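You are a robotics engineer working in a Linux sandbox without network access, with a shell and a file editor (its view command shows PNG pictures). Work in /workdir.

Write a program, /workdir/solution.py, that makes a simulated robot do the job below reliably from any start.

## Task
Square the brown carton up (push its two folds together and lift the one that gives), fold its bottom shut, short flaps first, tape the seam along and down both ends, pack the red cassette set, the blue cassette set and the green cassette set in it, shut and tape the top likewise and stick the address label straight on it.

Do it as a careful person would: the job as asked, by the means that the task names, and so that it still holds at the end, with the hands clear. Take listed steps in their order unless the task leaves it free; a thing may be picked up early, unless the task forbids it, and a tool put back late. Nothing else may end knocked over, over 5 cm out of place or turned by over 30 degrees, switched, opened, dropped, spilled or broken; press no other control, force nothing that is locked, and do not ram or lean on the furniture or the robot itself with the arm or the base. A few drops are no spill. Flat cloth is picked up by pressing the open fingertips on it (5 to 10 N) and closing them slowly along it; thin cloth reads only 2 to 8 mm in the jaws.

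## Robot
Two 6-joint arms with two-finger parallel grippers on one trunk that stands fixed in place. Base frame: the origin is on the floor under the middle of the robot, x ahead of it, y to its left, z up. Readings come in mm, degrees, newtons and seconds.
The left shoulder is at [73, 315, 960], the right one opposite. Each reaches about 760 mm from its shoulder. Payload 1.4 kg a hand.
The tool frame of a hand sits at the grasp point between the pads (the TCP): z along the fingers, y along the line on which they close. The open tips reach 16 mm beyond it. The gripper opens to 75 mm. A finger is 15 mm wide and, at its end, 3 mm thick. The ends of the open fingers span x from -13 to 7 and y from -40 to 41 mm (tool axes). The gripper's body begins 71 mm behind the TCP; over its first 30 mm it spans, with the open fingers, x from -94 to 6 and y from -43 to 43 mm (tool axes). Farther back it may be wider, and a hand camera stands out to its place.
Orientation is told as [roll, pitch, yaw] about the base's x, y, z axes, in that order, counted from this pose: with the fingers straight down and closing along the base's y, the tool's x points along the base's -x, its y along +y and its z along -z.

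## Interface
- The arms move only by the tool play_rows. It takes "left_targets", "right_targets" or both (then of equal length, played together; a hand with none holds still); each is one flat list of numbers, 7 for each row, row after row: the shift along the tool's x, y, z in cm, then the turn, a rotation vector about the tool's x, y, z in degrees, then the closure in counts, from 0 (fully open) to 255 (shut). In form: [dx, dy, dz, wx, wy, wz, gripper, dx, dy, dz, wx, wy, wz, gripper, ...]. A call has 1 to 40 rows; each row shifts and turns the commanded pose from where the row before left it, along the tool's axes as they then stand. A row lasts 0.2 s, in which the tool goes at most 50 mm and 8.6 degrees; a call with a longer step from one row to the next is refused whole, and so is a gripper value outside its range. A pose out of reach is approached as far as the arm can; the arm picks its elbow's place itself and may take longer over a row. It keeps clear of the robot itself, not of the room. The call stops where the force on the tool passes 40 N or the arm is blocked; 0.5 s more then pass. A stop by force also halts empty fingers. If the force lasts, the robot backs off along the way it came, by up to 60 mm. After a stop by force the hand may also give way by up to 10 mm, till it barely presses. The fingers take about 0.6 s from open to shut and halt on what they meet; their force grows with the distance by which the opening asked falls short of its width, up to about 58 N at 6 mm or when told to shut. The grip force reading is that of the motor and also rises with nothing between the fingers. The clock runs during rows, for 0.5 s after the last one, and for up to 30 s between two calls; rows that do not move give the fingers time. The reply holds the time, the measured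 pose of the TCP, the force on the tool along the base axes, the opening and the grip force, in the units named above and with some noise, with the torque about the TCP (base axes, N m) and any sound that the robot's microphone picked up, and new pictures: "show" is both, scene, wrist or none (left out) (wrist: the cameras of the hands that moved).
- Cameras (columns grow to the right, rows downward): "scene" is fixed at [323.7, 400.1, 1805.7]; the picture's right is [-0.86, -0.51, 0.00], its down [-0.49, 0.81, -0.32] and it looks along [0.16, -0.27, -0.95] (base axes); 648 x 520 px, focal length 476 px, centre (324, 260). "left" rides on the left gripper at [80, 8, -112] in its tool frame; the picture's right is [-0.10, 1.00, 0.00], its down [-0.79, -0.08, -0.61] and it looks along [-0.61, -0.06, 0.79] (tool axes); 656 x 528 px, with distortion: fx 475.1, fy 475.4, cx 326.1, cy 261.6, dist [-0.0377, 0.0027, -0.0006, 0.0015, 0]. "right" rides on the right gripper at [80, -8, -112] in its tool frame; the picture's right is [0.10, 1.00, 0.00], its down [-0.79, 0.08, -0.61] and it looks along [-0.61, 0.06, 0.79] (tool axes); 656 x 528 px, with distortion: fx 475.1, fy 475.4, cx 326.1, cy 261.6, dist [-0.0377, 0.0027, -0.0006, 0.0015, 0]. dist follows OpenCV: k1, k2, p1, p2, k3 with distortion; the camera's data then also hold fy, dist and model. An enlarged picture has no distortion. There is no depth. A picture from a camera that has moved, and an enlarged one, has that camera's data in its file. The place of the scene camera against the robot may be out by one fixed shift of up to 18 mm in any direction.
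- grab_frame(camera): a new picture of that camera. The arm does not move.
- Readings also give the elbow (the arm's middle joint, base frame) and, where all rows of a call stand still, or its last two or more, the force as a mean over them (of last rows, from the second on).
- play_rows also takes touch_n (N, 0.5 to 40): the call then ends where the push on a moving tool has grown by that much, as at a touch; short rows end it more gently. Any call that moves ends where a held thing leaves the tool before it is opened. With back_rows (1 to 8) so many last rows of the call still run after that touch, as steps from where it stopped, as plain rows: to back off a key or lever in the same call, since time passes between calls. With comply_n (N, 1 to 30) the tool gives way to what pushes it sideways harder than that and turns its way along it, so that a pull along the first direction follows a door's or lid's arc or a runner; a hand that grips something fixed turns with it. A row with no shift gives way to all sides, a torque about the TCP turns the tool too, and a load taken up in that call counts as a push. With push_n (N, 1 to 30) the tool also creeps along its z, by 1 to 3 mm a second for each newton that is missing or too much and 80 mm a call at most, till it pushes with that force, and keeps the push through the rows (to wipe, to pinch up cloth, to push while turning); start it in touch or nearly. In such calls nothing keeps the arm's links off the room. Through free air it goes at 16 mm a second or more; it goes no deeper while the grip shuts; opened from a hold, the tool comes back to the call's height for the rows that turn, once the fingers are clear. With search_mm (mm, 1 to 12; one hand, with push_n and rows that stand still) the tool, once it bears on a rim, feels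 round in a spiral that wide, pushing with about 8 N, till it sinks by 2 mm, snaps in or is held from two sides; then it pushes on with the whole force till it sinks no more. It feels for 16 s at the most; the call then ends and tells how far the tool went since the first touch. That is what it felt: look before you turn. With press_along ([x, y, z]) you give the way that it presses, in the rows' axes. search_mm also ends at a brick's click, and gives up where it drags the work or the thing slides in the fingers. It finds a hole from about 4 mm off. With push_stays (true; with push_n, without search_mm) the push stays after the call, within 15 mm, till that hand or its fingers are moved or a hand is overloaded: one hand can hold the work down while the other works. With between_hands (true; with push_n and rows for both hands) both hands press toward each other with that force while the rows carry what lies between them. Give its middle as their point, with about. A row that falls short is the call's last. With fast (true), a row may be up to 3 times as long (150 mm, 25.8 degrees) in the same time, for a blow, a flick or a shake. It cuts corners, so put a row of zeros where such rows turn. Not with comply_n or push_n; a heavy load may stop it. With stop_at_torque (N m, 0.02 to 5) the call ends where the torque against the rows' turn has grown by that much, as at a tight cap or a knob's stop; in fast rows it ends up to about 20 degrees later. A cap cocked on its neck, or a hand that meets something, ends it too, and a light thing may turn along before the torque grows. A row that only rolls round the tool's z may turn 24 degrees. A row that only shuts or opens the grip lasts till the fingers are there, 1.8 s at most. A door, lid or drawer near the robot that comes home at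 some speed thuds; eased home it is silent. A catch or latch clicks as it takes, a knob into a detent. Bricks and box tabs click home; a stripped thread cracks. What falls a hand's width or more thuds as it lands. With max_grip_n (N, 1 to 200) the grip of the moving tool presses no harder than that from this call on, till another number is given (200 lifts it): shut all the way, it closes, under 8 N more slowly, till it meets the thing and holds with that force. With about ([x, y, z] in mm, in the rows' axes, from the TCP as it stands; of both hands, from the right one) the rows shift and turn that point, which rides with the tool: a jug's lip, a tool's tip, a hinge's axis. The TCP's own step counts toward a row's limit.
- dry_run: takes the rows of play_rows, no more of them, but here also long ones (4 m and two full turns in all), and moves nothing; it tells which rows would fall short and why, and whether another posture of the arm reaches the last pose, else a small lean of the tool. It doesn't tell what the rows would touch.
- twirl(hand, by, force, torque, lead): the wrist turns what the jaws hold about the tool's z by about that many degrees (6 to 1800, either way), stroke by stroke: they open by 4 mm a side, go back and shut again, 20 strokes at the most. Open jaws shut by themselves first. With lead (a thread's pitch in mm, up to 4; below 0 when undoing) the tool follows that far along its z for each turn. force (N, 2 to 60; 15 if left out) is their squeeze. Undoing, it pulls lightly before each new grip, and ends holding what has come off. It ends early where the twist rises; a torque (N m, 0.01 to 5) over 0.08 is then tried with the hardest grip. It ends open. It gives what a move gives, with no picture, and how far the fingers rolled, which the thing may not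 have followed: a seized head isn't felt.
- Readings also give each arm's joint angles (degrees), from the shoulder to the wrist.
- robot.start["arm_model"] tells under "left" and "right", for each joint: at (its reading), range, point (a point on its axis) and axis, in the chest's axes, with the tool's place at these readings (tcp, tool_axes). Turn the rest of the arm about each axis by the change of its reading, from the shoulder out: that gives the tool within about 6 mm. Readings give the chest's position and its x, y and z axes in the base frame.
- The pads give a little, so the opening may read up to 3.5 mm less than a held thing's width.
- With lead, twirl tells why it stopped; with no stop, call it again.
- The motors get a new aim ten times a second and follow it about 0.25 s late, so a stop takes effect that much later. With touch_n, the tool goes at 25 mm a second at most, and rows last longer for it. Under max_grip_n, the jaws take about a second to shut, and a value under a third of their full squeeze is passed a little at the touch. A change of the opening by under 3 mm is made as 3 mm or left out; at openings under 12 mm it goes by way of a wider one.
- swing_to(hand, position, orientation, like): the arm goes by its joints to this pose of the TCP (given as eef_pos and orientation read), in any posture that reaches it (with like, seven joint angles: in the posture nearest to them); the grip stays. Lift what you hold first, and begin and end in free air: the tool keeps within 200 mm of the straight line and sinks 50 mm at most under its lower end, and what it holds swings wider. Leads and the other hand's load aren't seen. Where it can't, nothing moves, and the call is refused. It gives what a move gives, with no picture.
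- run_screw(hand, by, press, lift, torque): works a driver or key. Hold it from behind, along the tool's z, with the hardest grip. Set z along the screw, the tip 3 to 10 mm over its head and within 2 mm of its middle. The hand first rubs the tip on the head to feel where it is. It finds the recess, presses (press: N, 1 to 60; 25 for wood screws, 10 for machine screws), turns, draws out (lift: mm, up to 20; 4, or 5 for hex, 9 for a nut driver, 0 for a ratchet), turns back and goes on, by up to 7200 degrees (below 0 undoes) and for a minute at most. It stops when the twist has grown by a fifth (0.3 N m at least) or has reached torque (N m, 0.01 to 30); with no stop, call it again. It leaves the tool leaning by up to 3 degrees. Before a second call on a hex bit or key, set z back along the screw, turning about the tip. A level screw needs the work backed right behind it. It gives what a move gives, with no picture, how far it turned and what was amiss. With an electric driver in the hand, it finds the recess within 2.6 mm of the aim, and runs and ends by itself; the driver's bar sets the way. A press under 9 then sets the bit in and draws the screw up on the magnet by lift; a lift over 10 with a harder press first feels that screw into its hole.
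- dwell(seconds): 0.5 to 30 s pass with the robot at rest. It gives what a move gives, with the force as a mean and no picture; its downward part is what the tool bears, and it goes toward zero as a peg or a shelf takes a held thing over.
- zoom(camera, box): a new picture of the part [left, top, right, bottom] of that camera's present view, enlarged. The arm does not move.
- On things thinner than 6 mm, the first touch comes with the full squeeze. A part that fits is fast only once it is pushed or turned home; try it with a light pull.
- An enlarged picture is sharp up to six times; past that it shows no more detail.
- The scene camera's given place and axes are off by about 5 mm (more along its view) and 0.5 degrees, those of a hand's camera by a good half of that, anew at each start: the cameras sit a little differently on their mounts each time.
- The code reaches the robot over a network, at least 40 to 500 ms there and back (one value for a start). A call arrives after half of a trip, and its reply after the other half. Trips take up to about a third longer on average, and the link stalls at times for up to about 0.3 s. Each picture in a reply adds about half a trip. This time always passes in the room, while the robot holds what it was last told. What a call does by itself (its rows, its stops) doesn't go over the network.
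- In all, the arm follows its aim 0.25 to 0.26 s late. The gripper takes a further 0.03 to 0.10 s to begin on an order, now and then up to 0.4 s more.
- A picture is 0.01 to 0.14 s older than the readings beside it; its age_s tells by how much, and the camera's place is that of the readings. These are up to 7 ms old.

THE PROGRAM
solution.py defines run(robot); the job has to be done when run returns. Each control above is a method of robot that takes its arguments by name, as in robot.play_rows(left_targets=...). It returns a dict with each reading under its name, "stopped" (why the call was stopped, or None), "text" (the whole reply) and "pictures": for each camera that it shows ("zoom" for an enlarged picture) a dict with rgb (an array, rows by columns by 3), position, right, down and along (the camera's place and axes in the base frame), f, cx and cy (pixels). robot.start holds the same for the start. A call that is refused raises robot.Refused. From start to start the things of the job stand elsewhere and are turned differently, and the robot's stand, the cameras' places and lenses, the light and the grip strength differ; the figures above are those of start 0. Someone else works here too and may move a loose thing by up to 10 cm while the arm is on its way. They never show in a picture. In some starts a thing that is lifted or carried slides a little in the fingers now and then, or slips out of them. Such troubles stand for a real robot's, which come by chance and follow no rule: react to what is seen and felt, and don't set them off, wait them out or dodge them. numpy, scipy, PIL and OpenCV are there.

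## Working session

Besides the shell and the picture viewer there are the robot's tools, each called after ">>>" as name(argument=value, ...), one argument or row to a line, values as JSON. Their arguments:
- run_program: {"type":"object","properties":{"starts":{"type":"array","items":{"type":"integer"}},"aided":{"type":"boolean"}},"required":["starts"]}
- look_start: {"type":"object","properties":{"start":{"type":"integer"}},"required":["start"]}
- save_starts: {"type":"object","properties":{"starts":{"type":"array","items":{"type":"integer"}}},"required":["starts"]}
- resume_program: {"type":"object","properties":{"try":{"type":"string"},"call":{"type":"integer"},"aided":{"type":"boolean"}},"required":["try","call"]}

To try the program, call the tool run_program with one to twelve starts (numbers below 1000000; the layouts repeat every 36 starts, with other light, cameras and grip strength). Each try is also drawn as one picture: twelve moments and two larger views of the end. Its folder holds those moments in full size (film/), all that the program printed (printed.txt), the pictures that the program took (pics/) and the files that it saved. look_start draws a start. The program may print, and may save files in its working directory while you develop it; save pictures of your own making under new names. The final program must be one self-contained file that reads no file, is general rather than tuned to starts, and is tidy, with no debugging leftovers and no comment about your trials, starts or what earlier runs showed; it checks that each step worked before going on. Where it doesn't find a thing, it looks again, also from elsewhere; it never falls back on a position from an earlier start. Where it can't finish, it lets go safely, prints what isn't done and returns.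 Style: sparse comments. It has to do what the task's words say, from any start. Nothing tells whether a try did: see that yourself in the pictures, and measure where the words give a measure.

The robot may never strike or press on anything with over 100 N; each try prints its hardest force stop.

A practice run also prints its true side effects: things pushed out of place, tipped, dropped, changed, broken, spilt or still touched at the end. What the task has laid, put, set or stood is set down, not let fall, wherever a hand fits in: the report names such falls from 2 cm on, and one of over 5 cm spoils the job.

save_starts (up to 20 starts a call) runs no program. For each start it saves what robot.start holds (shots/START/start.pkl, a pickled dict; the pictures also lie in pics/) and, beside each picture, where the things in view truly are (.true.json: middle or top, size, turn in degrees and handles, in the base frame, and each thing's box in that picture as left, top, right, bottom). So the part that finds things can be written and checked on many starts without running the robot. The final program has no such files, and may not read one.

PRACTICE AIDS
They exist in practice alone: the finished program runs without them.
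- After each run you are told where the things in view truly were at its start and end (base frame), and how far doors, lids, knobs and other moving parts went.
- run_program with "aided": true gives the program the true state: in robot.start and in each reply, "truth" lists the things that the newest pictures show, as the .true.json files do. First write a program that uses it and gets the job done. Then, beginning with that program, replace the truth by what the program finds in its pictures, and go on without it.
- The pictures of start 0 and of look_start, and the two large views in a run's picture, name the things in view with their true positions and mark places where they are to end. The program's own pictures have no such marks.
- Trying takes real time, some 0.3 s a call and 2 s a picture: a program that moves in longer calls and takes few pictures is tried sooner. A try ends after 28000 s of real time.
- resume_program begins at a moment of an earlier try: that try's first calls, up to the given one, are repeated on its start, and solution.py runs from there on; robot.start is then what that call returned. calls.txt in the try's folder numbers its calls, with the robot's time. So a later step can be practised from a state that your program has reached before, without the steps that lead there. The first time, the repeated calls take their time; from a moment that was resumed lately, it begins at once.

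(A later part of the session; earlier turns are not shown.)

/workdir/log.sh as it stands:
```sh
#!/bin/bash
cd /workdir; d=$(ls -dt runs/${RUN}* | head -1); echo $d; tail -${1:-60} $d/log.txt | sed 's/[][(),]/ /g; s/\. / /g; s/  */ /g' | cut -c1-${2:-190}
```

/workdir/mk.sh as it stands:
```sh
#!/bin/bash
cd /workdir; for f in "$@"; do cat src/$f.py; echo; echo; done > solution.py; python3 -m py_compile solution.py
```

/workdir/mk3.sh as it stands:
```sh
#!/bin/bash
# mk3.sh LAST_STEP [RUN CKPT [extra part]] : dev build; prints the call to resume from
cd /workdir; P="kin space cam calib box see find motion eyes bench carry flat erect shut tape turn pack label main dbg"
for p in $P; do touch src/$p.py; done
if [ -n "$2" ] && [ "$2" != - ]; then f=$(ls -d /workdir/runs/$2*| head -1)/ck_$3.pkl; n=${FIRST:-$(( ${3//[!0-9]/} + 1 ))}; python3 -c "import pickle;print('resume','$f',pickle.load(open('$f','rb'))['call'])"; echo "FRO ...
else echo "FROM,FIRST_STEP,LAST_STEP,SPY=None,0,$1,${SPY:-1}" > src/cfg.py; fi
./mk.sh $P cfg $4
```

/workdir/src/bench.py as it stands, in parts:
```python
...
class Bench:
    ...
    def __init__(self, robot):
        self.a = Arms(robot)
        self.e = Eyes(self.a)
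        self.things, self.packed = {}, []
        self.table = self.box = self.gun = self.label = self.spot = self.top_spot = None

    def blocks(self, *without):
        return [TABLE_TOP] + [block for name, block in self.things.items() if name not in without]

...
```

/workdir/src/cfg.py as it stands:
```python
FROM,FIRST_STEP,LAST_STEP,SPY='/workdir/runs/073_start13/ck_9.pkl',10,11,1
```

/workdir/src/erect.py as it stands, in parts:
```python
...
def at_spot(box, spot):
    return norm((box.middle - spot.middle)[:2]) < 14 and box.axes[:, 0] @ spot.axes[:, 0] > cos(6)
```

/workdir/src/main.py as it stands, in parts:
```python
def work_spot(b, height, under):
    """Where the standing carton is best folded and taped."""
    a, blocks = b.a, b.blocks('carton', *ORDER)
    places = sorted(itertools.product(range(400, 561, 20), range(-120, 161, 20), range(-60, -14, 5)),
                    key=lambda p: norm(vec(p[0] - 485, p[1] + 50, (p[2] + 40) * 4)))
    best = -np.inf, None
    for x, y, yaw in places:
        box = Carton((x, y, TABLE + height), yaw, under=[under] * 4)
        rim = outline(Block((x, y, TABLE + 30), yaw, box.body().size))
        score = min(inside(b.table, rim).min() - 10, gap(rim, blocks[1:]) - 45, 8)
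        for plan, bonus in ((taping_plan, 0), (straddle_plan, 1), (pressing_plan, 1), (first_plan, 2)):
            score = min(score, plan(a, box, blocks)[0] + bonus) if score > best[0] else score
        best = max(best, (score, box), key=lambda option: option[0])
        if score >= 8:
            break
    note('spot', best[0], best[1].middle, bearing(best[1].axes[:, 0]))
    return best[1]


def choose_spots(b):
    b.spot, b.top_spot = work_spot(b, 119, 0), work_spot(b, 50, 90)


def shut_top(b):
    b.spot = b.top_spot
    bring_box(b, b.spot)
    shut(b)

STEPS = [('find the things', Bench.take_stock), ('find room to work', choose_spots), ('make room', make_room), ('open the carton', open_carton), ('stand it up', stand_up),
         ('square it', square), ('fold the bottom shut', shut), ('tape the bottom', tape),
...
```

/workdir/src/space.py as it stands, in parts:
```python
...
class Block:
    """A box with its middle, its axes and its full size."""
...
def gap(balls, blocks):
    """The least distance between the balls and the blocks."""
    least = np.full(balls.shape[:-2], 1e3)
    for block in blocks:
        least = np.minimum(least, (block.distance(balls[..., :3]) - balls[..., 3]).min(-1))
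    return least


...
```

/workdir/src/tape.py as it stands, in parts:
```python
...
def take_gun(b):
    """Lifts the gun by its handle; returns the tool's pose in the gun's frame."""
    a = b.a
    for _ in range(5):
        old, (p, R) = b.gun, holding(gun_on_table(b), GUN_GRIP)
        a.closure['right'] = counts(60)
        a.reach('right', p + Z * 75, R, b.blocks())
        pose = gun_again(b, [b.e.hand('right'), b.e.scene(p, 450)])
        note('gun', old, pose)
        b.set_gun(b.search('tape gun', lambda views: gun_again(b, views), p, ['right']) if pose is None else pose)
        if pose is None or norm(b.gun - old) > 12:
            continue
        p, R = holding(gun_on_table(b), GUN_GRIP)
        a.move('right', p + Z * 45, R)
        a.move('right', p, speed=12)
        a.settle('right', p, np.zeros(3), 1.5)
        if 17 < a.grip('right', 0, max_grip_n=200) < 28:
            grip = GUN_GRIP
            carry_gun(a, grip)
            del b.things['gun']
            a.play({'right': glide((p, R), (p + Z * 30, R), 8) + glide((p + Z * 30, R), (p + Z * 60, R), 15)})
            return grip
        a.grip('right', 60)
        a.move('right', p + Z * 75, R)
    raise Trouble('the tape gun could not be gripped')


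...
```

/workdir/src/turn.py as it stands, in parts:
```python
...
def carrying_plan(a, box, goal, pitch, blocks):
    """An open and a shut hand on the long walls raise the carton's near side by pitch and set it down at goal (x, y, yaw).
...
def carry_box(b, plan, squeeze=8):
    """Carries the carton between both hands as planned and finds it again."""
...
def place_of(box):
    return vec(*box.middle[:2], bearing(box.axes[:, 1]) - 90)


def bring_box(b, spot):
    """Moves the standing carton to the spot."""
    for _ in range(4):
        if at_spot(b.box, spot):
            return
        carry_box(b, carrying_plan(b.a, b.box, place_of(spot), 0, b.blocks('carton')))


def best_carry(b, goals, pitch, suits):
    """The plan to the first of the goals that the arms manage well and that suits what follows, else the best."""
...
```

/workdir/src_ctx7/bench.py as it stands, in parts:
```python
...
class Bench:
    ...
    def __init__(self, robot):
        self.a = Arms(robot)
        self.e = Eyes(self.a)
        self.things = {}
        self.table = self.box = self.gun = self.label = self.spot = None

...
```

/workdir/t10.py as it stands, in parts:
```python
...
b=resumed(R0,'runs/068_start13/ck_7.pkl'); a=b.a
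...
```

```bash
cd /workdir && sed -n 1,252p src/flat.py
```

```text
PARTING, LEDGE = np.arange(2, 28, 2.5), 98.0


def flat_point(pose, along, across, height=0.0):
    """A point by its distance from the flat carton's left fold, from the middle of its walls and from the table."""
    local = np.stack(np.broadcast_arrays(np.subtract(along, 100), across, height), -1)
    return vec(*pose[:2], TABLE) + local @ rot(Z, pose[2]).T


def flat_pose(box):
    return vec(*(box.wall((1, -1))[0][:2]), bearing(box.axes[:, 0]))


def lower_tip(R):
    """The end of the lower finger of an open hand."""
    return vec(0, -40.5 * np.sign(R[2, 1]), 16)


def parting_plan(a, pose, blocks):
    """The left hand on the lowest flap's ledge and the right hand raising the right fold a little: score and paths."""
    yaw, angles = pose[2], PARTING
    tips = flat_point(pose, 200 + 135 * cos(angles) + 4.7 * sin(angles), -15, 135 * sin(angles) - 4.7 * cos(angles))
    azimuth, roll = np.array(list(itertools.product((-30, -15, -45, 0), (70, -90))), float).T
    Rs = repeated(hand(yaw + 180 + azimuth, 45, roll), len(angles))
    ends = np.r_[flat_point(pose, 365, -15, (6, 40)), tips[-1:]] - Rs[:, :3] @ TIP
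    score = a.score('right', ends, Rs[:, :3], 0, blocks[1:], blocks[:1], other=False)
    plans = {'right': (np.minimum(score, 10) - np.abs(azimuth + 30) / 20 - (roll < 0), tips - Rs @ TIP, Rs)}
    Rs = repeated(hands([yaw + 90], (50, 46), [90]), len(angles))
    ps = flat_point(pose, LEDGE, np.linspace(-135, -110, len(angles)), 4) - Rs @ lower_tip(Rs[0, 0])
    plans['left'] = np.minimum(a.score('left', ps, Rs, 75, blocks[1:], blocks[:1], other=False), (10, 9)), ps, Rs
    return a.pair(plans, (75, 0))


def pushing_plan(a, pose, shear, blocks):
    """A fingertip against each fold while the right one rises, till the walls are well past square."""
    u, angles = heading(pose[2]), np.r_[np.linspace(min(shear, 50), 60, 13), np.arange(65, 123, 5)]
    late = np.clip((angles - 60) / 30, 0, 1)
    radius = 140 - 15 * late
    tips = {'left': flat_point(pose, np.full(len(angles), -6), 0, 4),
            'right': flat_point(pose, 208 + radius * cos(angles), 0, radius * sin(angles) + np.maximum(14 * late - 10, 6 - radius * sin(angles)))}
    leans = {'left': np.interp(angles, (45, 120), (18, 58)), 'right': np.interp(angles, (75, 120), (0, -25))}
    tilt, roll = np.array(list(itertools.product((0, -10, -20, 10), (90, -90))), float).T[..., None]
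    plans = {}
    for side in SIDES:
        Rs = rot(u, -tilt * (side == 'right')) @ hand(pose[2], leans[side], roll)
        ps = tips[side] - Rs @ TIP
        plans[side] = a.score(side, ps[:, ::4], Rs[:, ::4], 0, blocks[1:], blocks[:1], other=False) - np.abs(tilt[:, 0]) / 10, ps, Rs
    return *a.pair(plans), angles


def swept(pose):
    """The room that the flat carton takes at a pose and while it is opened there."""
    return [Block(flat_point(pose, along, across, 40), pose[2], (*size, 80))
            for along, across, size in ((130, 0, (430, 250)), (115, -160, (200, 120)), (-100, 0, (200, 240)))]


def opening_place(b):
    """The pose at which the flat carton is best opened and stood up."""
    now, fixed = flat_pose(b.box), b.blocks('carton', *ORDER)
    poses = [now] + [vec(x, y, yaw) for x in range(420, 541, 30) for y in range(-90, 301, 30) for yaw in (-90, -75, -105, -60, -120)]
    sets = np.array([outline(b.things[c]) for c in ORDER])
    cost = lambda p: (norm(p[:2] - (465, 70)) / 60 + abs(p[2] + 90) / 15 + (p is not now) * (2 + norm(p - now) / 150)
                      + (gap(sets, swept(p)) < 0).sum() * (0.7 + max(0, p[1] + 520 - b.table[1]) / 30))
    best = -np.inf, now
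    for pose in sorted(poses, key=cost):
        margin = 0 if pose is now else 14
        if gap(outline(swept(pose)[0]), fixed[1:]) < margin + 5 or inside(b.table, flat_point(pose, (0, 115, 340), (-100, -145, -100))).min() < margin:
            continue
        score = min(parting_plan(b.a, pose, fixed)[0], pushing_plan(b.a, pose, 12, fixed)[0])
        if score > best[0]:
            score = min(score, standing_plan(b.a, lying(*pose, 65), b.spot, fixed)[0])
            best = max(best, (score, pose), key=lambda option: option[0])
        if score > 5 + margin / 7:
            break
    return best[1]


def slide_track(b, goal, blocks):
    """Poses along which the flat carton can slide to the goal."""
    now, random = flat_pose(b.box), np.random.default_rng(0)
    goal = vec(*goal[:2], now[2] + wrap(goal[2] - now[2]))
    rim = outline(Block((70, 0, TABLE + 10), 0, (340, 240, 0)), 25)[:, :3]

    def clear(poses):
        points = np.pad(poses[:, None, :2], ((0, 0), (0, 0), (0, 1))) + rim @ np.swapaxes(rot(Z, poses[:, 2]), 1, 2)
        return np.minimum(gap(np.pad(points, ((0, 0), (0, 0), (0, 1))), blocks), inside(b.table, points.mean(1), (100, 150)))

    ends, options = clear(np.array([now, goal])), []
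    for attempt in range(300):
        between = now + (goal - now) * random.uniform(0.2, 0.8, 3) + random.normal(0, (40, 70, 8)) if attempt else (now + goal) / 2
        legs = [np.linspace(p, q, int(max(norm(q[:2] - p[:2]) / 12, abs(q[2] - p[2]) / 3)) + 2) for p, q in ((now, between), (between, goal))]
        track = np.concatenate([legs[0], legs[1][1:]])
        need = np.minimum(22, (ends + 1.5 * np.abs(np.arange(len(track))[:, None] - (0, len(track) - 1))).min(1))
        options.append((len(track) + 5 * max(0, (need - clear(track)).max() - 1), attempt, track))
    return min(options)[2]


def slide(b, track):
    """Presses on the flat carton with both hands and moves it along the track."""
    a, plans, turn = b.a, {}, -track[len(track) // 2, 2]
    for side in SIDES:
        Rs = repeated(hands(range(-90, 91, 30), (8, 25, 42), range(-90, 91, 45)), len(track))
        points = [np.clip(170 * heading(turn - 90 * SIGN[side] + d), (-140, -95, 0), (140, 95, 0)) * f for d in (0, -30, 30) for f in (1, 0.7)]
        tips = np.array([[flat_point(pose, 170 + x, y, 11) for pose in track] for x, y, _ in points])
        ps, Rs = (tips[:, None] - Rs @ TIP).reshape(-1, len(track), 3), np.tile(Rs, (len(points), 1, 1, 1))
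        step = -max(1, len(track) // 3)
        score = np.minimum(a.score(side, ps[:, ::step], Rs[:, ::step], 0, b.blocks('carton'), other=False), 7)
        on_table = np.repeat(inside(b.table, tips).min(1) > 20, len(ps) // len(points))
        plans[side] = score - 20 * ~on_table - 4 * Rs[:, 0, 2, 2] + np.repeat(norm(points) / 60, len(ps) // len(points)), ps, Rs
    score, plans = a.pair(plans, count=60)
    note('slide', score, track[0], track[-1])
    a.closure = dict.fromkeys(SIDES, 255)
    height = WIDTH * sin(b.box.shear)
    a.travel_both({s: (ps[0] + Z * (20 + height), Rs[0]) for s, (ps, Rs) in plans.items()}, b.blocks())
    if b.box_moved():
        return
    paths = {}
    for side, (ps, Rs) in plans.items():
        a.shift(side, -Z * (8 + height), speed=15)
        touch = a.feel(side, -Z, 30)
        drop = Z * (touch - ps[0] - Rs[0] @ TIP)[2] if touch is not None else 0
        paths[side] = [braced(side, p + drop, R, -Z * 8) for p, R in zip(ps, Rs)]
        a.move(side, *paths[side][0], speed=5)
    a.play({s: path + [(path[-1][0] + 7 * unit(path[-1][0] - path[-2][0]), path[-1][1])] for s, path in paths.items()})
    a.play({s: glide(a.aim[s], (ps[-1] + Z * 45, Rs[-1]), 12) for s, (ps, Rs) in plans.items()})
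    b.set_box(lying(*track[-1], b.box.shear))


def see_lying(b, *shears):
    """Finds the lying carton again; its walls may stand at any of these angles."""
    pose, others = flat_pose(b.box), b.solids('carton')

    def find(views):
        fitted = lambda guesses: best_fit(lambda k: lying(*k).plates(), guesses, (10, 10, 4, 5), views, 'card', others, 10, least=0.72)
        found, guesses = fitted([(*pose, shear) for shear in shears]), []
        for shear in shears if found is None else ():
            for x, y, yaw in locate([(plan_of(views, 'card', 10 + 70 * sin(shear), others), (200 + 140 * cos(shear), 240))], count=1):
                yaw = pose[2] + wrap(yaw - pose[2], 180)
                guesses.append((*(vec(x, y, 0) - 70 * cos(shear) * heading(yaw))[:2], yaw, shear))
        return fitted(guesses) if guesses else found

    found = b.search('carton', find, b.box.middle)
    b.set_box(lying(*found[:3], max(found[3], 2)))
    spy(b, 'seen')


def bring_carton(b):
    """Clears the cassette sets away and slides the flat carton to where it can be opened."""
    for _ in range(7):
        goal = opening_place(b)
        track = slide_track(b, goal, b.blocks('carton', *ORDER)[1:])
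        zones = swept(goal) + [Block(flat_point(p, 170, 0, 40), p[2], (385, 285, 80)) for p in track[1:]]
        zones += [Block(s.middle, yaw, (430, 178, 400)) for s in (b.spot, b.top_spot) for yaw in (0, 45, 90, 135)]
        zones.append(Block((*PACKING_PLACE[:2], TABLE), 0, (270, 360, 400)))
        in_way = sorted((c for c in ORDER if gap(outline(b.things[c]), zones) < -12), key=lambda c: -b.things[c].middle[1])
        note('bring', flat_pose(b.box), goal, len(track), in_way)
        if in_way:
            b.a.park('right', b.blocks())
        for colour in in_way:
            stage(b, colour, zones)
        if norm(track[-1] - track[0]) > 1:
            slide(b, track[np.abs(track[:, 2] - track[0, 2]) <= 62])
        elif not in_way:
            return
        see_lying(b, b.box.shear, 2)
    raise Trouble('the carton does not get to where it can be opened')


def touch_table(a, side, at=TIP):
    """Lowers a fingertip onto the table; returns the height at which it reads there."""
    a.shift(side, -Z * (a.point(side, at)[2] - TABLE - 15), speed=15)
    touch = a.feel(side, -Z, 32, 4, at)
    if touch is None:
        raise Trouble('the table is not where it was seen')
    a.move(side, touch + Z * 7 - a.aim[side][1] @ at, speed=6)
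    return touch[2] - TABLE


def find_ledge(a, pose, R):
    """Slides a left fingertip in over the lowest flap, which stands out a little, and sets it down there."""
    at = lower_tip(R)
    level, height = touch_table(a, 'left', at), 5.3
    for attempt in range(5):
        for across in (-135, -123, -117, -111 + 2 * attempt):
            tip = flat_point(pose, LEDGE, across, level + height)
            a.move('left', tip - R @ at + a.lag('left', at) * (across > -130), speed=5)
            a.settle('left', tip, at, 0.7, Z)
        tip = a.feel('left', -Z, 15, 3, at)
        landing = 0 if tip is None else tip[2] - TABLE - level
        note('ledge', level, height, landing, (a.point('left', at) - flat_point(pose, LEDGE, 0)) @ rot(Z, pose[2]))
        if 1.5 < landing < 5.5:
            return tip
        height += 1.2 * np.sign(3.5 - landing)
        a.shift('left', -R[:, 2] * 16, speed=6)
    return None


def part_layers(b):
    """Flat, the folds take more push than these arms have: holds the lowest flap down and raises the right fold a little."""
    a, pose = b.a, flat_pose(b.box)
    score, plans = parting_plan(a, pose, b.blocks('carton'))
    lean, (ps, Rs), u = plans['left'][1][0], plans['right'], heading(pose[2])
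    note('part', score, Rs[0][:, 2], lean[:, 2])
    a.closure, at = {'left': 0, 'right': 255}, lower_tip(lean)
    a.travel_both({'left': (flat_point(pose, LEDGE, -135, 35) - lean @ at, lean), 'right': (flat_point(pose, 365, -15, 35) - Rs[0] @ TIP, Rs[0])}, b.blocks())
    if b.box_moved():
        return False
    for side in SIDES:
        a.level(side)
    level, tip = touch_table(a, 'right'), find_ledge(a, pose, lean)
    if tip is not None:
        a.move('left', *braced('left', tip + Z * 2 - lean @ at, lean, -Z * 11, at), speed=3)
        low = flat_point(pose, 352, -15, level + 1)
        a.move('right', low - Rs[0] @ TIP, speed=6)
        a.settle('right', low)
        trim = a.lag('right') + Z * level
        path = [braced('right', p + trim, R, -4 * (u * cos(angle) + Z * sin(angle))) for p, R, angle in zip(ps, Rs, PARTING)]
        a.move('right', *path[0], speed=5)
        note('under', level, (a.point('right') - flat_point(pose, 0, 0)) @ rot(Z, pose[2]), (a.point('left', at) - flat_point(pose, LEDGE, 0)) @ rot(Z, pose[2]))
        a.play({'right': path + path[-1:] * 10})
        spy(b, 'lifted')
        a.play({'right': path[:4:-1] + [(ps[5] + trim + u * 25, Rs[0])]})
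        a.move('left', tip + Z * 3 - heading(pose[2] + 90) * 4 - lean @ at, lean, speed=4)
        a.shift('left', Z * 4 - heading(pose[2] + 90) * 14, speed=6)
    a.play({s: glide(a.aim[s], (a.aim[s][0] - a.aim[s][1][:, 2] * 50, a.aim[s][1])) for s in SIDES})
    return tip is not None


def push_folds(b):
    """Pushes the two folds together and lifts the right one as it gives."""
    a, pose = b.a, flat_pose(b.box)
    score, plans, angles = pushing_plan(a, pose, b.box.shear, b.blocks('carton'))
    note('push', score, [Rs[0][:, 2] for _, Rs in plans.values()])
    inward = {s: heading(pose[2]) * -SIGN[s] for s in SIDES}
    a.closure = dict.fromkeys(SIDES, 255)
    a.travel_both({s: (ps[0] - inward[s] * 22 + Z * 30, Rs[0]) for s, (ps, Rs) in plans.items()}, b.blocks())
    if b.box_moved():
        return False
    a.level('left')
    lift = {'left': Z * (touch_table(a, 'left') - 4), 'right': Z * 3}
    a.play({s: glide(a.aim[s], (ps[0] - inward[s] * 15 + lift[s], Rs[0]), 8) for s, (ps, Rs) in plans.items()})
    pushes = np.minimum(11, 3.6 / sin(np.minimum(angles, 90)))
    paths = {s: [braced(s, p + lift[s], R, inward[s] * f - Z * 2 * (s == 'left')) for p, R, f in zip(ps, Rs, pushes)] for s, (ps, Rs) in plans.items()}
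    a.play({s: glide(a.aim[s], path[0], 4) for s, path in paths.items()})
    a.play({s: path[:1] * 2 + path + path[-1:] * 10 for s, path in paths.items()})
    spy(b, 'over')
    ps, Rs = plans['right']
    a.play({'right': list(zip(ps, Rs))[:10:-2] + [(ps[10] + Z * 50 - inward['right'] * 20, Rs[10])]})
    a.shift('left', Z * 30 - inward['left'] * 30)
    return True
```

```bash
cd /workdir && python3 - <<'E'
s=open('src/turn.py').read()
s=s.replace('''    for _ in range(4):
        if at_spot(b.box, spot):
            return
        carry_box(b, carrying_plan(b.a, b.box, place_of(spot), 0, b.blocks('carton')))
''','''    for _ in range(5):
        if at_spot(b.box, spot):
            return
        goals = np.linspace(place_of(spot), place_of(b.box), 4)[:3]
        carry_box(b, best_carry(b, goals[:1 + 2 * (abs(goals[0, 2] - goals[2, 2]) > 10)], 0, lambda end: 9))
''')
open('src/turn.py','w').write(s)
s=open('src/main.py').read()
s=s.replace("gap(rim, blocks[1:]) - 45, 8)","gap(rim, blocks[1:]) - 25, 8)").replace("(first_plan, 2)","(first_plan, 4)")
s=s.replace("itertools.product(range(400, 561, 20), range(-120, 161, 20), range(-60, -14, 5))","itertools.product(range(410, 561, 15), range(-150, 101, 20), range(-55, -19, 5))")
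s=s.replace('''def choose_spots(b):
    b.spot, b.top_spot = work_spot(b, 119, 0), work_spot(b, 50, 90)


def shut_top(b):
    b.spot = b.top_spot
''','''def choose_spot(b):
    b.spot = work_spot(b, 119, 0)


def shut_top(b):
    b.spot = work_spot(b, 50, 90)
''').replace("choose_spots)","choose_spot)")
open('src/main.py','w').write(s)
s=open('src/flat.py').read()
s=s.replace("[Block(s.middle, yaw, (430, 178, 400)) for s in (b.spot, b.top_spot) for yaw","[Block(b.spot.middle, yaw, (430, 178, 400)) for yaw")
open('src/flat.py','w').write(s)
s=open('src/bench.py').read()
s=s.replace(" = self.spot = self.top_spot = None"," = self.spot = None")
open('src/bench.py','w').write(s)
E
./mk3.sh 11 073 9; OMP_NUM_THREADS=1 python3 fake.py 13 |tail -1; grep -v "span\|moved\|lift\|slip" /tmp/fk/13* | cut -c1-200; ./mk3.sh 10 073 9
```

```text
resume /workdir/runs/073_start13/ck_9.pkl 614
13 ok 41s cpu 1132s sim 0 !!
>> 10 fold the top shut
spot 8 [ 470. -130.  790.] -45.0
best 8.9
carry 8.9 [455.5  92.9 789.2] [465.2 -55.7 789.2] ([ 0.44 -0.87 -0.21] [-0.29  0.93 -0.22])
resync left [ 0.5 -0.1  1.  -3.5  0.5  2.9]
resync right [ 0.2  1.3 -2.5  3.3  0.1 -2.2]
best 9
carry 15.0 [465.2 -55.7 789.2] [ 470.  -130.   789.2] ([ 0.42 -0.88 -0.21] [ 0.26  0.94 -0.22])
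straddle 8.4 [[-0.59  0.   -0.81] [ 0.    1.    0.  ] [ 0.81  0.   -0.59]]
right [ -0.2 -28.5  38.7] left [-73.1   1.2  26.5]
first 4.7 [-89.6  72.1  98. ] [[-0.34 -0.   -0.94] [ 0.    1.   -0.  ] [ 0.94 -0.   -0.34]]
second 15.0 [[-0.   -0.87 -0.5 ] [-1.   -0.    0.  ] [-0.    0.5  -0.87]]
>> 11 tape the top
gun [ 526.5 -459.3  -98.9] [ 526.5 -459.3  -98.9]
hold 15.0 [[-0.71 -0.   -0.71] [ 0.    1.    0.  ] [ 0.71  0.   -0.71]]
tips [-54.7   0.8  19.8]
press 9.2 [-28.9  62.1  62.3] [[-0.82 -0.34 -0.45] [-0.12  0.88 -0.45] [ 0.56 -0.32 -0.77]]
strip True
resume /workdir/runs/073_start13/ck_9.pkl 614
```

```bash
cd /workdir && ./mk3.sh 11 073 9
```

```text
resume /workdir/runs/073_start13/ck_9.pkl 614
```

>>> resume_program(
  try="073_start13",
  call=614,
  aided=true,
)

```text
start 13: the program ran to its end; ended at 1340 s after 260 calls; force stops 0; side effects: none; picture: runs/074_start13/film.png
truly, at the start (base frame, mm): brown carton middle [487.0, 71.0, 742.0], turned -88.0 degrees; cassette set middle [334.0, 405.0, 776.0], turned -81.0 degrees; brown carton inside top [444.0, 70.0, 813.0], turned -88.0 degrees; cassette set middle [346.0, 212.0, 776.0], turned 174.0 degrees; cassette set middle [508.0, 344.0, 776.0], turned -116.0 degrees; address label middle [305.0, -424.0, 815.0], turned -71.0 degrees; brown carton back bottom flap middle [408.0, -72.0, 751.0], turned to 0.0 degrees (shut 90.0, open 0.0); brown carton front bottom flap middle [403.0, 68.0, 742.0], turned to 0.0 degrees (shut 90.0, open 0.0); brown carton left bottom flap middle [406.0, 98.0, 748.0], turned to 0.0 degrees (shut 90.0, open 0.0); brown carton back wall middle [492.0, -68.0, 751.0], turned to 178.0 degrees (shut 90.0, open 0.0); brown carton left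 wall middle [485.0, 102.0, 748.0], turned to 2.0 degrees (shut 90.0, open 0.0); brown carton back top flap middle [576.0, -65.0, 751.0], turned to 0.0 degrees (shut 90.0, open 0.0); brown carton front top flap middle [570.0, 75.0, 742.0], turned to 0.0 degrees (shut 90.0, open 0.0); brown carton left top flap middle [565.0, 105.0, 748.0], turned to 0.0 degrees (shut 90.0, open 0.0); label feeder middle [330.0, -416.0, 777.0], turned -71.0 degrees
truly, at the end (base frame, mm): brown carton middle [436.0, -145.0, 790.0], turned 132.0 degrees; cassette set middle [580.0, 278.0, 758.0], turned -118.0 degrees; cassette set middle [349.0, 440.0, 758.0], turned 159.0 degrees; cassette set middle [497.0, 401.0, 776.0], turned -92.0 degrees; address label middle [305.0, -424.0, 815.0], turned -71.0 degrees; brown carton right top flap middle [445.0, -47.0, 834.0], turned to 89.9 degrees (shut 90.0, open 0.0); brown carton right wall middle [421.0, -21.0, 790.0], turned to 89.2 degrees (shut 90.0, open 0.0); brown carton front top flap middle [463.0, -122.0, 838.0], turned to 90.3 degrees (shut 90.0, open 0.0); brown carton left top flap middle [533.0, -147.0, 834.0], turned to 89.9 degrees (shut 90.0, open 0.0); brown carton back top flap middle [515.0, -72.0, 838.0], turned to 90.3 degrees (shut 90.0, open 0.0); brown carton back wall middle [542.0, -48.0, 790.0], turned to 90.8 degrees (shut 90.0, open 0.0); brown carton left wall middle [557.0, -173.0, 790.0], turned to 89.2 degrees (shut 90.0, open 0.0); brown carton front bottom flap middle [463.0, -122.0, 742.0], turned to 90.0 degrees (shut 90.0, open 0.0); label feeder middle [330.0, -416.0, 777.0], turned -71.0 degrees; red tape gun middle [526.0, -469.0, 769.0], turned -97.0 degrees
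truly, parts that move: brown carton back bottom flap turns from 90 (shut) to 0 (open) degrees: 0 at the start, 0 to 90.3 on the way, 90 at the end; brown carton front bottom flap turns from 90 (shut) to 0 (open) degrees: 0 at the start, 0 to 90.3 on the way, 90 at the end; brown carton left bottom flap turns from 90 (shut) to 0 (open) degrees: 0 at the start, 0 to 90 on the way, 89.7 at the end; brown carton back wall turns from 90 (shut) to 0 (open) degrees: 178 at the start, 90.6 to 178 on the way, 90.8 at the end; brown carton left wall turns from 90 (shut) to 0 (open) degrees: 2 at the start, 2 to 89.4 on the way, 89.2 at the end; brown carton back top flap turns from 90 (shut) to 0 (open) degrees: 0 at the start, 0 to 90.3 on the way, 90.3 at the end; brown carton front top flap turns from 90 (shut) to 0 (open) degrees: 0 at the start, 0 to 90.3 on the way, 90.3 at the end; brown carton left top flap turns from 90 (shut) to 0 (open) degrees: 0 at the start, -0.1 to 96.5 on the way, 89.9 at the end
```

```bash
cd /workdir && RUN=074 ./log.sh 120 190
```

```text
runs/074_start13
 slip 3.6 -9.5 0 miss 0.11 0.28 0.66 
 call 730 heard: rip rip
 #731 116 -4 80 -5 1.3 roller 105 15 1 true 105 7 7 dtilt -0.1 Bb:90 Fb:90 Lb:90 Rb:90 Bt:90 Ft:90 Lt:90 Rt:90 486 -119.5 790 139.0 F 5 -0 -2 -2 1 13 22.0
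 slip 3.6 -9.5 0 miss 7.6 -5.2 -5.3 rip rip 
 #733 98 19 75 0 0 roller 91 8 18 true 87 2 22 dtilt -0.1 Bb:90 Fb:90 Lb:90 Rb:90 Bt:90 Ft:90 Lt:90 Rt:90 486 -119.5 790 139.0 F 2 2 -4 -2 0 14 22.0
 slip 3.6 -9.5 0 miss 3.7 1.1 1.4 
 call 734 heard: rip
 #735 98 12 75 0 -6 roller 85 2 6 true 83 -4 13 dtilt -0.1 Bb:90 Fb:90 Lb:90 Rb:90 Bt:90 Ft:90 Lt:90 Rt:90 486 -119.5 790 139.0 F -1 -0 1 -2 1 13 22.0
 slip 3.6 -9.5 0 miss 9.1 7 5.5 rip 
 #737 98 12 75 0 -6 roller 88 5 5 true 85 1 13 dtilt 0.4 Bb:90 Fb:90 Lb:90 Rb:90 Bt:90 Ft:90 Lt:90 Rt:90 486 -119.5 790 139.0 F -1 -2 1 -3 -1 14 22.0
 slip 3.6 -9.5 5.5 miss 6.4 4.7 1.2 
 call 738 heard: rip
 #739 72 12 72 -1.5 -6 roller 60 9 5 true 58 2 13 dtilt -0.1 Bb:90 Fb:90 Lb:90 Rb:90 Bt:90 Ft:90 Lt:90 Rt:90 486 -119.5 790 139.0 F 3 1 3 -3 1 13 22.0
 slip 3.6 -9.5 5.5 miss 8.1 0.3 1.5 rip 
REACH approached as far as the arm can: row 2 row 2: the arm would meet the other arm; short by 4.0 mm and 1.0 degrees right_eef_pos: 513.1 -138.8 1042.1 right_orientation: -55.2 -66.5 101.6
STOP 1152.2 None
REACH approached as far as the arm can: row 1 row 1: the arm would meet the other arm; short by 23.0 mm and 0.0 degrees right_eef_pos: 513.1 -138.8 1042.1 right_orientation: -55.2 -66.5 101.
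STOP 1153.0 None
press 9.5 -25.1 65.9 62.3 0.38 -0.66 0.64 -0.87 -0.5 0 0.32 -0.56 -0.77 
REACH approached as far as the arm can: row 1 row 1: the arm would meet the other arm; short by 1.0 mm and 5.0 degrees right_eef_pos: 512.7 -139.0 1042.1 right_orientation: -54.9 -66.5 101.4
STOP 1154.2 None
 #745 pressed W 89.3 Bb:90 Fb:90 Lb:90 Rb:90 Bt:90 Ft:90 Lt:90 Rt:90 497.5 -103.5 790 129.0 90 l -3 20 -27 5 -6 16 0.0 r -12 -4 -29 0 0 3 22.0 
 call 746 heard: rip
 #747 -70 12 38 -1.5 -6 roller -76 10 9 true -74 -27 11 dtilt 0.5 Bb:90 Fb:90 Lb:90 Rb:90 Bt:90 Ft:90 Lt:90 Rt:90 497.5 -103.5 790 129.0 F -0 -0 3 6 -0 15 22.0
 slip 3.6 -9.5 5.5 miss 2.1 -0.9 -2.2 rip 
 call 748 heard: snap
 #749 -94.9 12 35 -1.5 -6 roller -101 10 10 true -100 -32 12 dtilt 0.6 Bb:90 Fb:90 Lb:90 Rb:90 Bt:90 Ft:90 Lt:90 Rt:90 497.5 -103.5 790 129.0 F 1 -1 1 6 -2 16 22.0
 slip 3.6 -9.5 3.3 miss 2.8 -0.6 -1.3 snap 
 #751 -128 -17 32 0 0 roller -122 7 -18 true -120 -38 -19 dtilt 0.7 Bb:90 Fb:90 Lb:90 Rb:90 Bt:90 Ft:90 Lt:90 Rt:90 497.5 -103.5 790 129.0 F 0 0 -4 6 -1 17 22.0
 slip -5.4 -9.5 3.3 miss -0.8 2.1 -2.4 
 #753 -116 -17 32 5 0 roller -114 8 -21 true -116 -35 -21 dtilt 1.0 Bb:90 Fb:90 Lb:90 Rb:90 Bt:90 Ft:90 Lt:90 Rt:90 497.5 -103.5 790 129.0 F -7 0 -3 6 -0 16 22.0
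 slip -5.4 -9.5 3.3 miss 3 1.4 1.1 
 #755 -116 -17 32 5 0 roller -115 7 -22 true -116 -38 -22 dtilt 0.1 Bb:90 Fb:90 Lb:90 Rb:90 Bt:90 Ft:90 Lt:90 Rt:90 497.5 -103.5 790 129.0 F -4 -0 -4 6 -1 17 22.0
 slip -2.4 -9.5 3.3 miss 1 2.3 1.5 
 #757 -116 -46 32 5 -1.3 roller -115 6 -52 true -117 -38 -52 dtilt 0.7 Bb:90 Fb:90 Lb:90 Rb:90 Bt:90 Ft:90 Lt:90 Rt:90 497.5 -103.5 790 129.0 F -5 1 -2 6 -1 16 22.0
 slip -2.4 -9.5 3.3 miss 1 3.5 3 
 #759 -128 -46 32 0 0 roller -125 8 -48 true -124 -39 -50 dtilt 0.4 Bb:90 Fb:90 Lb:90 Rb:90 Bt:90 Ft:90 Lt:90 Rt:90 497.5 -103.5 790 129.0 F -0 -0 -6 6 -2 15 22.0
 slip -2.4 -9.5 3.3 miss -0.4 1.2 -1.4 
 #761 -128 -17 32 0 0 roller -125 1 -18 true -122 -45 -20 dtilt 0.2 Bb:90 Fb:90 Lb:90 Rb:90 Bt:90 Ft:90 Lt:90 Rt:90 497.5 -103.5 790 129.0 F -0 1 -5 5 0 15 22.0
 slip -2.4 -2.5 3.3 miss -0.3 1 -1.9 
 #763 -116 -17 32 5 0 roller -115 0 -20 true -116 -43 -20 dtilt 1.0 Bb:90 Fb:90 Lb:90 Rb:90 Bt:90 Ft:90 Lt:90 Rt:90 497.5 -103.5 790 129.0 F -5 -1 -3 6 -1 16 22.0
 slip -2.4 -2.5 3.3 miss 1.5 2.2 -0.3 
 #765 -116 -17 32 5 0 roller -116 1 -20 true -116 -43 -20 dtilt 1.0 Bb:90 Fb:90 Lb:90 Rb:90 Bt:90 Ft:90 Lt:90 Rt:90 497.5 -103.5 790 129.0 F -4 -0 -3 6 -1 16 22.0
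 slip -0.8 -2.5 3.3 miss 0.4 2 -0 
 #767 -116 -46 32 5 -1.3 roller -116 -1 -51 true -116 -45 -50 dtilt 0.8 Bb:90 Fb:90 Lb:90 Rb:90 Bt:90 Ft:90 Lt:90 Rt:90 497.5 -103.5 790 129.0 F -4 2 -2 5 -1 16 22.0
 slip -0.8 -2.5 3.3 miss 0.4 3 1.3 
 #769 -128 -46 32 0 0 roller -126 1 -46 true -123 -45 -47 dtilt 0.5 Bb:90 Fb:90 Lb:90 Rb:90 Bt:90 Ft:90 Lt:90 Rt:90 497.5 -103.5 790 129.0 F 1 -0 -5 5 -1 16 22.0
 slip -0.8 -2.5 3.3 miss -1.3 2 -3 
 #771 -128 -17 32 0 0 roller -126 14 -19 true -127 -33 -19 dtilt 0.6 Bb:90 Fb:90 Lb:90 Rb:90 Bt:90 Ft:90 Lt:90 Rt:90 497.5 -103.5 790 129.0 F -0 -0 -5 6 -1 16 22.0
 slip -0.8 -16.5 3.3 miss -1 2.8 -1.7 
 #773 -116 -17 32 5 0 roller -113 11 -18 true -116 -34 -18 dtilt 0.2 Bb:90 Fb:90 Lb:90 Rb:90 Bt:90 Ft:90 Lt:90 Rt:90 497.5 -103.5 790 129.0 F -4 0 -2 6 -1 15 22.0
 slip -0.8 -16.5 3.3 miss -2.1 5.2 -2.6 
 #775 -116 -17 32 5 0 roller -113 14 -19 true -117 -31 -19 dtilt 0.2 Bb:90 Fb:90 Lb:90 Rb:90 Bt:90 Ft:90 Lt:90 Rt:90 497.5 -103.5 790 129.0 F -6 2 -4 7 -0 16 22.0
 slip -2.9 -16.5 3.3 miss -0.1 2.9 -1.5 
 #777 -116 -46 32 5 -1.3 roller -114 13 -50 true -117 -30 -50 dtilt 0.8 Bb:90 Fb:90 Lb:90 Rb:90 Bt:90 Ft:90 Lt:90 Rt:90 497.5 -103.5 790 129.0 F -5 0 -2 6 -0 16 22.0
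 slip -2.9 -16.5 3.3 miss 0.6 3.5 0.8 
 #779 -128 -46 32 0 0 roller -125 14 -47 true -124 -32 -48 dtilt 0.4 Bb:90 Fb:90 Lb:90 Rb:90 Bt:90 Ft:90 Lt:90 Rt:90 497.5 -103.5 790 129.0 F 1 1 -5 5 -1 16 22.0
 slip -2.9 -16.5 3.3 miss -0.6 2.1 -2.3 
 #781 -140 90 55 0 0 roller -134 9 88 true -135 -41 90 dtilt 0.1 Bb:90 Fb:90 Lb:90 Rb:90 Bt:90 Ft:90 Lt:90 Rt:90 497.5 -103.5 790 129.0 F -0 -1 -5 5 -1 16 22.0
 slip -2.9 -9.5 3.3 miss -3.5 1 -1.3 
strip False
resync left -3.2 -3.2 8.3 -6.3 -5.5 -1.4 
 lift 0.3 92.5 
 seen 472.9 -96.3 789.2 -50.5 90.9 89.7 87.6 89.2 91.3 | W 89.2 Bb:90 Fb:90 Rb:90 Bt:90 Ft:90 Lt:90 Rt:90 485 -93.5 790 130.0 90 
gun 519.9 -474.5 -96 516.8 -476.5 -96.4 
hold 15.0 -0.82 -0 -0.57 -0 1 0 0.57 0 -0.82 
moved? 0.3 0.8 -1.3 0.1 83.3 540
 #817 held W 89.2 Bb:90 Fb:90 Lb:90 Rb:90 Bt:90 Ft:90 Lt:90 Rt:90 484.5 -95.5 790 130.0 90 l -2 7 -18 -4 3 21 47.9 r -1 0 -1 -1 0 -4 22.0 
tips -41.8 -5.5 47 
seam 1.5 0.0 0.3
roller -4.0 0.5
 #821 130 -50 80 0 0 roller 130 6 -48 true 126 6 -40 dtilt -0.1 Bb:90 Fb:90 Lb:90 Rb:90 Bt:90 Ft:90 Lt:90 Rt:90 484.5 -95.5 790 130.0 F -0 1 -3 -7 -1 21 22.0
 slip 0 -4 0 miss -0.4 -2.3 -1.6 
 call 822 heard: rip
 #823 116 -50 80 -5 0 roller 115 4 -51 true 113 3 -43 dtilt 0.3 Bb:90 Fb:90 Lb:90 Rb:90 Bt:90 Ft:90 Lt:90 Rt:90 484.5 -95.5 790 130.0 F 6 3 -4 -6 0 20 22.0
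 slip 0 -4 0 miss 0.6 0.2 1 rip 
 #825 116 -50 80 -5 0 roller 115 4 -51 true 113 3 -43 dtilt 0.3 Bb:90 Fb:90 Lb:90 Rb:90 Bt:90 Ft:90 Lt:90 Rt:90 484.5 -95.5 790 130.0 F 5 -0 -5 -6 -1 21 22.0
 slip 0.6 -4 0 miss 0.1 -0 1.3 
 call 826 heard: rip
 #827 116 -4 80 -5 1.3 roller 107 12 0 true 105 9 8 dtilt -0.1 Bb:90 Fb:90 Lb:90 Rb:90 Bt:90 Ft:90 Lt:90 Rt:90 484.5 -95.5 790 130.0 F 2 1 -3 -6 -1 20 22.0
 slip 0.6 -4 0 miss 8.1 -7.5 -3.9 rip 
 #829 98 19 75 0 0 roller 98 6 19 true 91 4 26 dtilt -0.2 Bb:90 Fb:90 Lb:90 Rb:90 Bt:90 Ft:90 Lt:90 Rt:90 484.5 -95.5 790 130.0 F 0 1 -4 -6 -2 20 22.0
 slip 0.6 -4 0 miss -0.5 -1.6 0.1 
 call 830 heard: rip
 #831 98 12 75 0 -6 roller 90 -6 3 true 85 -5 12 dtilt 0.9 Bb:90 Fb:90 Lb:90 Rb:90 Bt:90 Ft:90 Lt:90 Rt:90 484.5 -95.5 790 130.0 F -0 -1 -0 -5 -1 19 22.0
 slip 0.6 -4 0 miss 7.1 10.1 8.7 rip 
 #833 98 12 75 0 -6 roller 95 2 2 true 90 3 12 dtilt 0.4 Bb:90 Fb:90 Lb:90 Rb:90 Bt:90 Ft:90 Lt:90 Rt:90 484.5 -95.5 790 130.0 F -1 -2 3 -5 -1 19 22.0
 slip 0.6 -4 8.7 miss 2.7 1.5 1.3 
 call 834 heard: rip
 #835 72 12 72 -1.5 -6 roller 66 5 2 true 61 6 13 dtilt 1.0 Bb:90 Fb:90 Lb:90 Rb:90 Bt:90 Ft:90 Lt:90 Rt:90 484.5 -95.5 790 130.0 F 1 -0 2 -6 -0 21 22.0
 slip 0.6 -4 8.7 miss 5.3 -0.8 0.9 rip 
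REACH approached as far as the arm can: row 1 row 1: the arm would meet the other arm; short by 7.0 mm and 0.0 degrees right_eef_pos: 510.1 -121.9 1040.9 right_orientation: -54.7 -67.5 93.6 
STOP 1276.8 None
press 6.9 -29.3 66.3 59.2 -0.21 -0.79 0.58 -0.79 -0.21 -0.58 0.58 -0.58 -0.57 
 #841 pressed W 89.2 Bb:90 Fb:90 Lb:90 Rb:90 Bt:90 Ft:90 Lt:90 Rt:90 484.5 -95.5 790 130.0 90 l 4 12 -35 0 1 13 0.0 r -16 -2 -30 0 -1 2 22.0 
 call 842 heard: rip rip rip rip
 #843 -70 12 38 -1.5 -6 roller -72 9 7 true -79 3 11 dtilt 0.2 Bb:90 Fb:90 Lb:90 Rb:90 Bt:90 Ft:90 Lt:90 Rt:90 484.5 -95.5 790 130.0 F 2 -0 2 -0 1 11 22.0
 slip 0.6 -4 8.7 miss 1.6 -5.2 -4 rip rip rip rip 
 call 844 heard: rip
 #845 -95.4 12 35 -1.5 -6 roller -115 8 -8 true -123 1 -7 dtilt -0.1 Bb:90 Fb:90 Lb:90 Rb:90 Bt:90 Ft:90 Lt:90 Rt:90 484.5 -95.5 790 130.0 F 0 0 -4 -1 0 11 22.0
 slip 0.6 -4 4.7 miss 18.7 -3.9 15.4 rip 
 #847 -128 -17 32 0 0 roller -120 4 -20 true -128 -2 -19 dtilt 0.7 Bb:90 Fb:90 Lb:90 Rb:90 Bt:90 Ft:90 Lt:90 Rt:90 484.5 -95.5 790 130.0 F -0 -0 -3 -0 0 13 22.0
 slip -8.4 -4 4.7 miss 0.7 0.3 -1.5 
 call 848 heard: rip
 #849 -116 -17 32 5 0 roller -103 -3 -20 true -115 -6 -19 dtilt 1.2 Bb:90 Fb:90 Lb:90 Rb:90 Bt:90 Ft:90 Lt:90 Rt:90 485 -95.5 790 130.0 F -6 1 -5 0 -0 11 22.0
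 slip -8.4 -4 4.7 miss -4.9 6.6 -2.1 rip 
 call 850 heard: rip
 #851 -116 -17 32 5 0 roller -99 -3 -21 true -115 -6 -19 dtilt 0.3 Bb:90 Fb:90 Lb:90 Rb:90 Bt:90 Ft:90 Lt:90 Rt:90 489 -97.5 790 132.0 F -4 1 -3 1 0 11 22.0
 slip -13.2 -4 4.7 miss -4.1 6.5 -0.8 rip 
 call 852 heard: rip
 #853 -116 -46 32 5 -1.3 roller -99 -3 -51 true -116 -6 -49 dtilt 0.4 Bb:90 Fb:90 Lb:90 Rb:90 Bt:90 Ft:90 Lt:90 Rt:90 489 -97.5 790 132.0 F -4 1 -3 1 0 12 22.0
 slip -13.2 -4 4.7 miss -3.8 7 -0.1 rip 
 call 854 heard: snap
 #855 -140 90 55 0 0 roller -125 5 88 true -140 4 92 dtilt 1.1 Bb:90 Fb:90 Lb:90 Rb:90 Bt:90 Ft:90 Lt:90 Rt:90 489 -97.5 790 132.0 F -0 0 -5 -0 0 11 22.0
 slip -13.2 -4 4.7 miss -1.4 -1.1 -2.8 snap 
strip True
 lift 0.9 92.5 
 seen 477.6 -100.6 789.2 -48.5 89.6 90 90 90 90 | W 89.2 Fb:90 Lb:90 Rb:90 Bt:90 Ft:90 Lt:90 Rt:90 489 -96.5 790 132.0 90 
near end 37.4 76.4
== checkpoint 11 call 874 t 1339.9 cpu 51.4
```

```bash
cd /workdir && RUN=074 ./log.sh 400 170 | head -52
```

```text
runs/074_start13
>> 10 fold the top shut
spot 8 470 -130 790 -45.0
best 8.9
carry 8.9 455.5 92.9 789.2 465.2 -55.7 789.2 0.44 -0.87 -0.21 -0.29 0.93 -0.22 
REACH approached as far as the arm can: row 9 row 9: joint 6 at its end 1 is at the shoulder ; short by 14.0 mm and 8.0 degrees right_eef_pos: 362.6 -35.4 1035.1 right_or
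STOP 963.9 None
resync right -0.4 1.4 -2.5 1.9 0.1 -1.2 
moved? 0.5 -0.9 -1.8 0.5 81.4 1290
span -1.3 73.9 25.5 0.6 -71.7 25.5 
 #624 squeezed W 89.4 Bb:90 Fb:90 Lb:90 Rb:90 Rt:1 463.5 96.5 790 -175.0 90 l -3 -3 1 0 4 -1 49.3 r -2 3 5 -2 -5 -1 0.0 
span 145.6 146.8
 #626 half W 89.4 Bb:90 Fb:90 Lb:90 Rb:90 Rt:1 471.5 6.5 796 165.0 89 l -6 -3 2 -1 4 0 49.3 r 2 1 3 0 -4 -1 0.0 
span 145.6 146.3
 #628 carried W 89.4 Bb:90 Fb:90 Lb:90 Rb:90 Rt:1 477 -51 790 154.0 90 l -6 -3 -2 0 4 2 49.3 r 2 0 -1 -2 -3 3 0.0 
 lift 0.8 87.3 45.2 
 seen 465.8 -55.6 789.2 -26.7 91.5 0.5 1 1.6 0.6 | W 89.4 Bb:90 Fb:90 Lb:90 Rb:90 Rt:1 477 -51.5 790 154.0 90 
best 9
carry 13.7 465.8 -55.6 789.2 470 -130 789.2 0.45 -0.87 -0.21 0.23 0.95 -0.22 
moved? 0.7 -1.6 0.5 0.1 71.2 1700
span -0.2 73.3 23.4 0.5 -74 24.3 
 #645 squeezed W 89.4 Bb:90 Fb:90 Lb:90 Rb:90 Rt:1 476.5 -53 790 154.0 90 l -16 -7 3 3 6 -2 49.3 r 4 1 2 -1 -5 0 0.0 
span 147.4 147.2
 #647 half W 89.4 Bb:90 Fb:90 Lb:90 Rb:90 Rt:1 479 -96.5 794.5 146.0 89 l -17 -5 -1 2 6 1 49.3 r 4 0 6 -4 -5 -2 0.0 
span 147.4 146.7
 #649 carried W 89.3 Bb:90 Fb:90 Lb:90 Rb:90 Bt:1 Rt:1 481 -125 790 139.0 90 l -17 -5 1 3 6 2 49.3 r 4 -1 1 -5 -6 4 0.0 
 lift 0.4 91.7 
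 seen 468.7 -127 789.2 -41.5 91.0 -0.7 0 4.3 0.4 | W 89.4 Bb:90 Fb:90 Rb:90 Bt:1 Rt:1 480.5 -124.5 790 139.0 90 
straddle 5.2 -0.59 0 -0.81 0 1 0 0.81 -0 -0.59 
moved? 0.3 -0.4 -1.7 -0.5 89.8 1470
right 7.4 -24.7 40.5 left -57.5 0.3 41 
right -0.1 -23.8 39.2 left -57.7 0.3 40.8 
 #668 straddled W 89.4 Bb:90 Fb:90 Lb:90 Rb:90 Bt:1 Lt:96 Rt:98 480 -124 790 138.0 90 l -11 11 -14 0 -1 4 74.9 r -9 3 0 3 0 2 74.9 
first 3.3 -89.2 68.8 89.9 -0.34 0.07 -0.94 0 1 0.08 0.94 0.03 -0.34 
 #679 first W 89.4 Bb:90 Fb:90 Lb:90 Rb:90 Bt:70 Lt:88 Rt:88 482.5 -124 790 138.0 90 l -4 2 -5 0 -1 1 2.8 r -2 -1 3 0 1 -1 74.9 
second 15.0 -0 -0.87 -0.5 -1 0 0 0 0.5 -0.87 
 #682 second 32 W 89.4 Bb:90 Fb:90 Lb:90 Rb:90 Bt:70 Ft:25 Lt:88 Rt:88 485 -120.5 790 139.0 90 l -7 -10 -6 3 2 -1 2.8 r 12 13 8 -5 -5 2 0.0 
 left moved 0.02 0.17 0.44 right off 1.5 -0.8 -1.3 F -0.8 -6.9 1.7 1 3.6 -0.6 
 #684 second 52 W 89.4 Bb:90 Fb:90 Lb:90 Rb:90 Bt:48 Ft:45 Lt:87 Rt:87 485.5 -120.5 790 139.0 90 l -8 -6 -6 3 0 0 2.8 r 5 7 2 -3 -2 4 0.0 
 left moved -0.4 9.2 14.8 right off 1.1 -0.6 -0.6 F -0.8 -3.9 4.2 2.7 1.9 0.3 
 #686 second 86 W 89.4 Bb:90 Fb:90 Lb:90 Rb:90 Bt:47 Ft:84 Lt:89 Rt:89 485.5 -119.5 790 139.0 90 l -5 0 -6 2 -2 2 2.8 r -9 -5 -6 -1 0 7 0.0 
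 left moved -1.3 11.3 14.6 right off 0.94 0.27 0.14 F -0.5 -1.1 6.8 2.8 -0.5 1.6 
 #688 second W 89.4 Bb:90 Fb:90 Lb:90 Rb:90 Bt:47 Ft:84 Lt:89 Rt:89 485.5 -119.5 790 139.0 90 l -5 0 -6 2 -2 0 2.8 r -9 -5 -6 0 0 6 0.0 
 lift -2.2 96.7 
 seen 474 -123.6 789.2 -41.6 90.8 83.5 88.2 41.3 47.7 | W 89.4 Bb:90 Fb:90 Rb:90 Bt:41 Ft:45 Lt:87 Rt:86 484.5 -120.5 790 139.0 90 
== checkpoint 10 call 700 t 1104.7 cpu 42.1
>> 11 tape the top
gun 526.5 -459.3 -98.9 519.7 -474 -95.9 
gun 519.7 -474 -95.9 519.9 -474.5 -96 
hold 15.0 -0.82 -0 -0.57 0 1 -0 0.57 -0 -0.82 
moved? -0.1 -3.4 -1.7 -0.8 95.2 630
 #721 held W 89.4 Bb:90 Fb:90 Lb:90 Rb:90 Bt:89 Ft:90 Lt:90 Rt:90 486 -119.5 790 139.0 90 l -18 14 -20 -1 1 15 47.9 r 0 -1 -1 1 0 -5 22.0 
```

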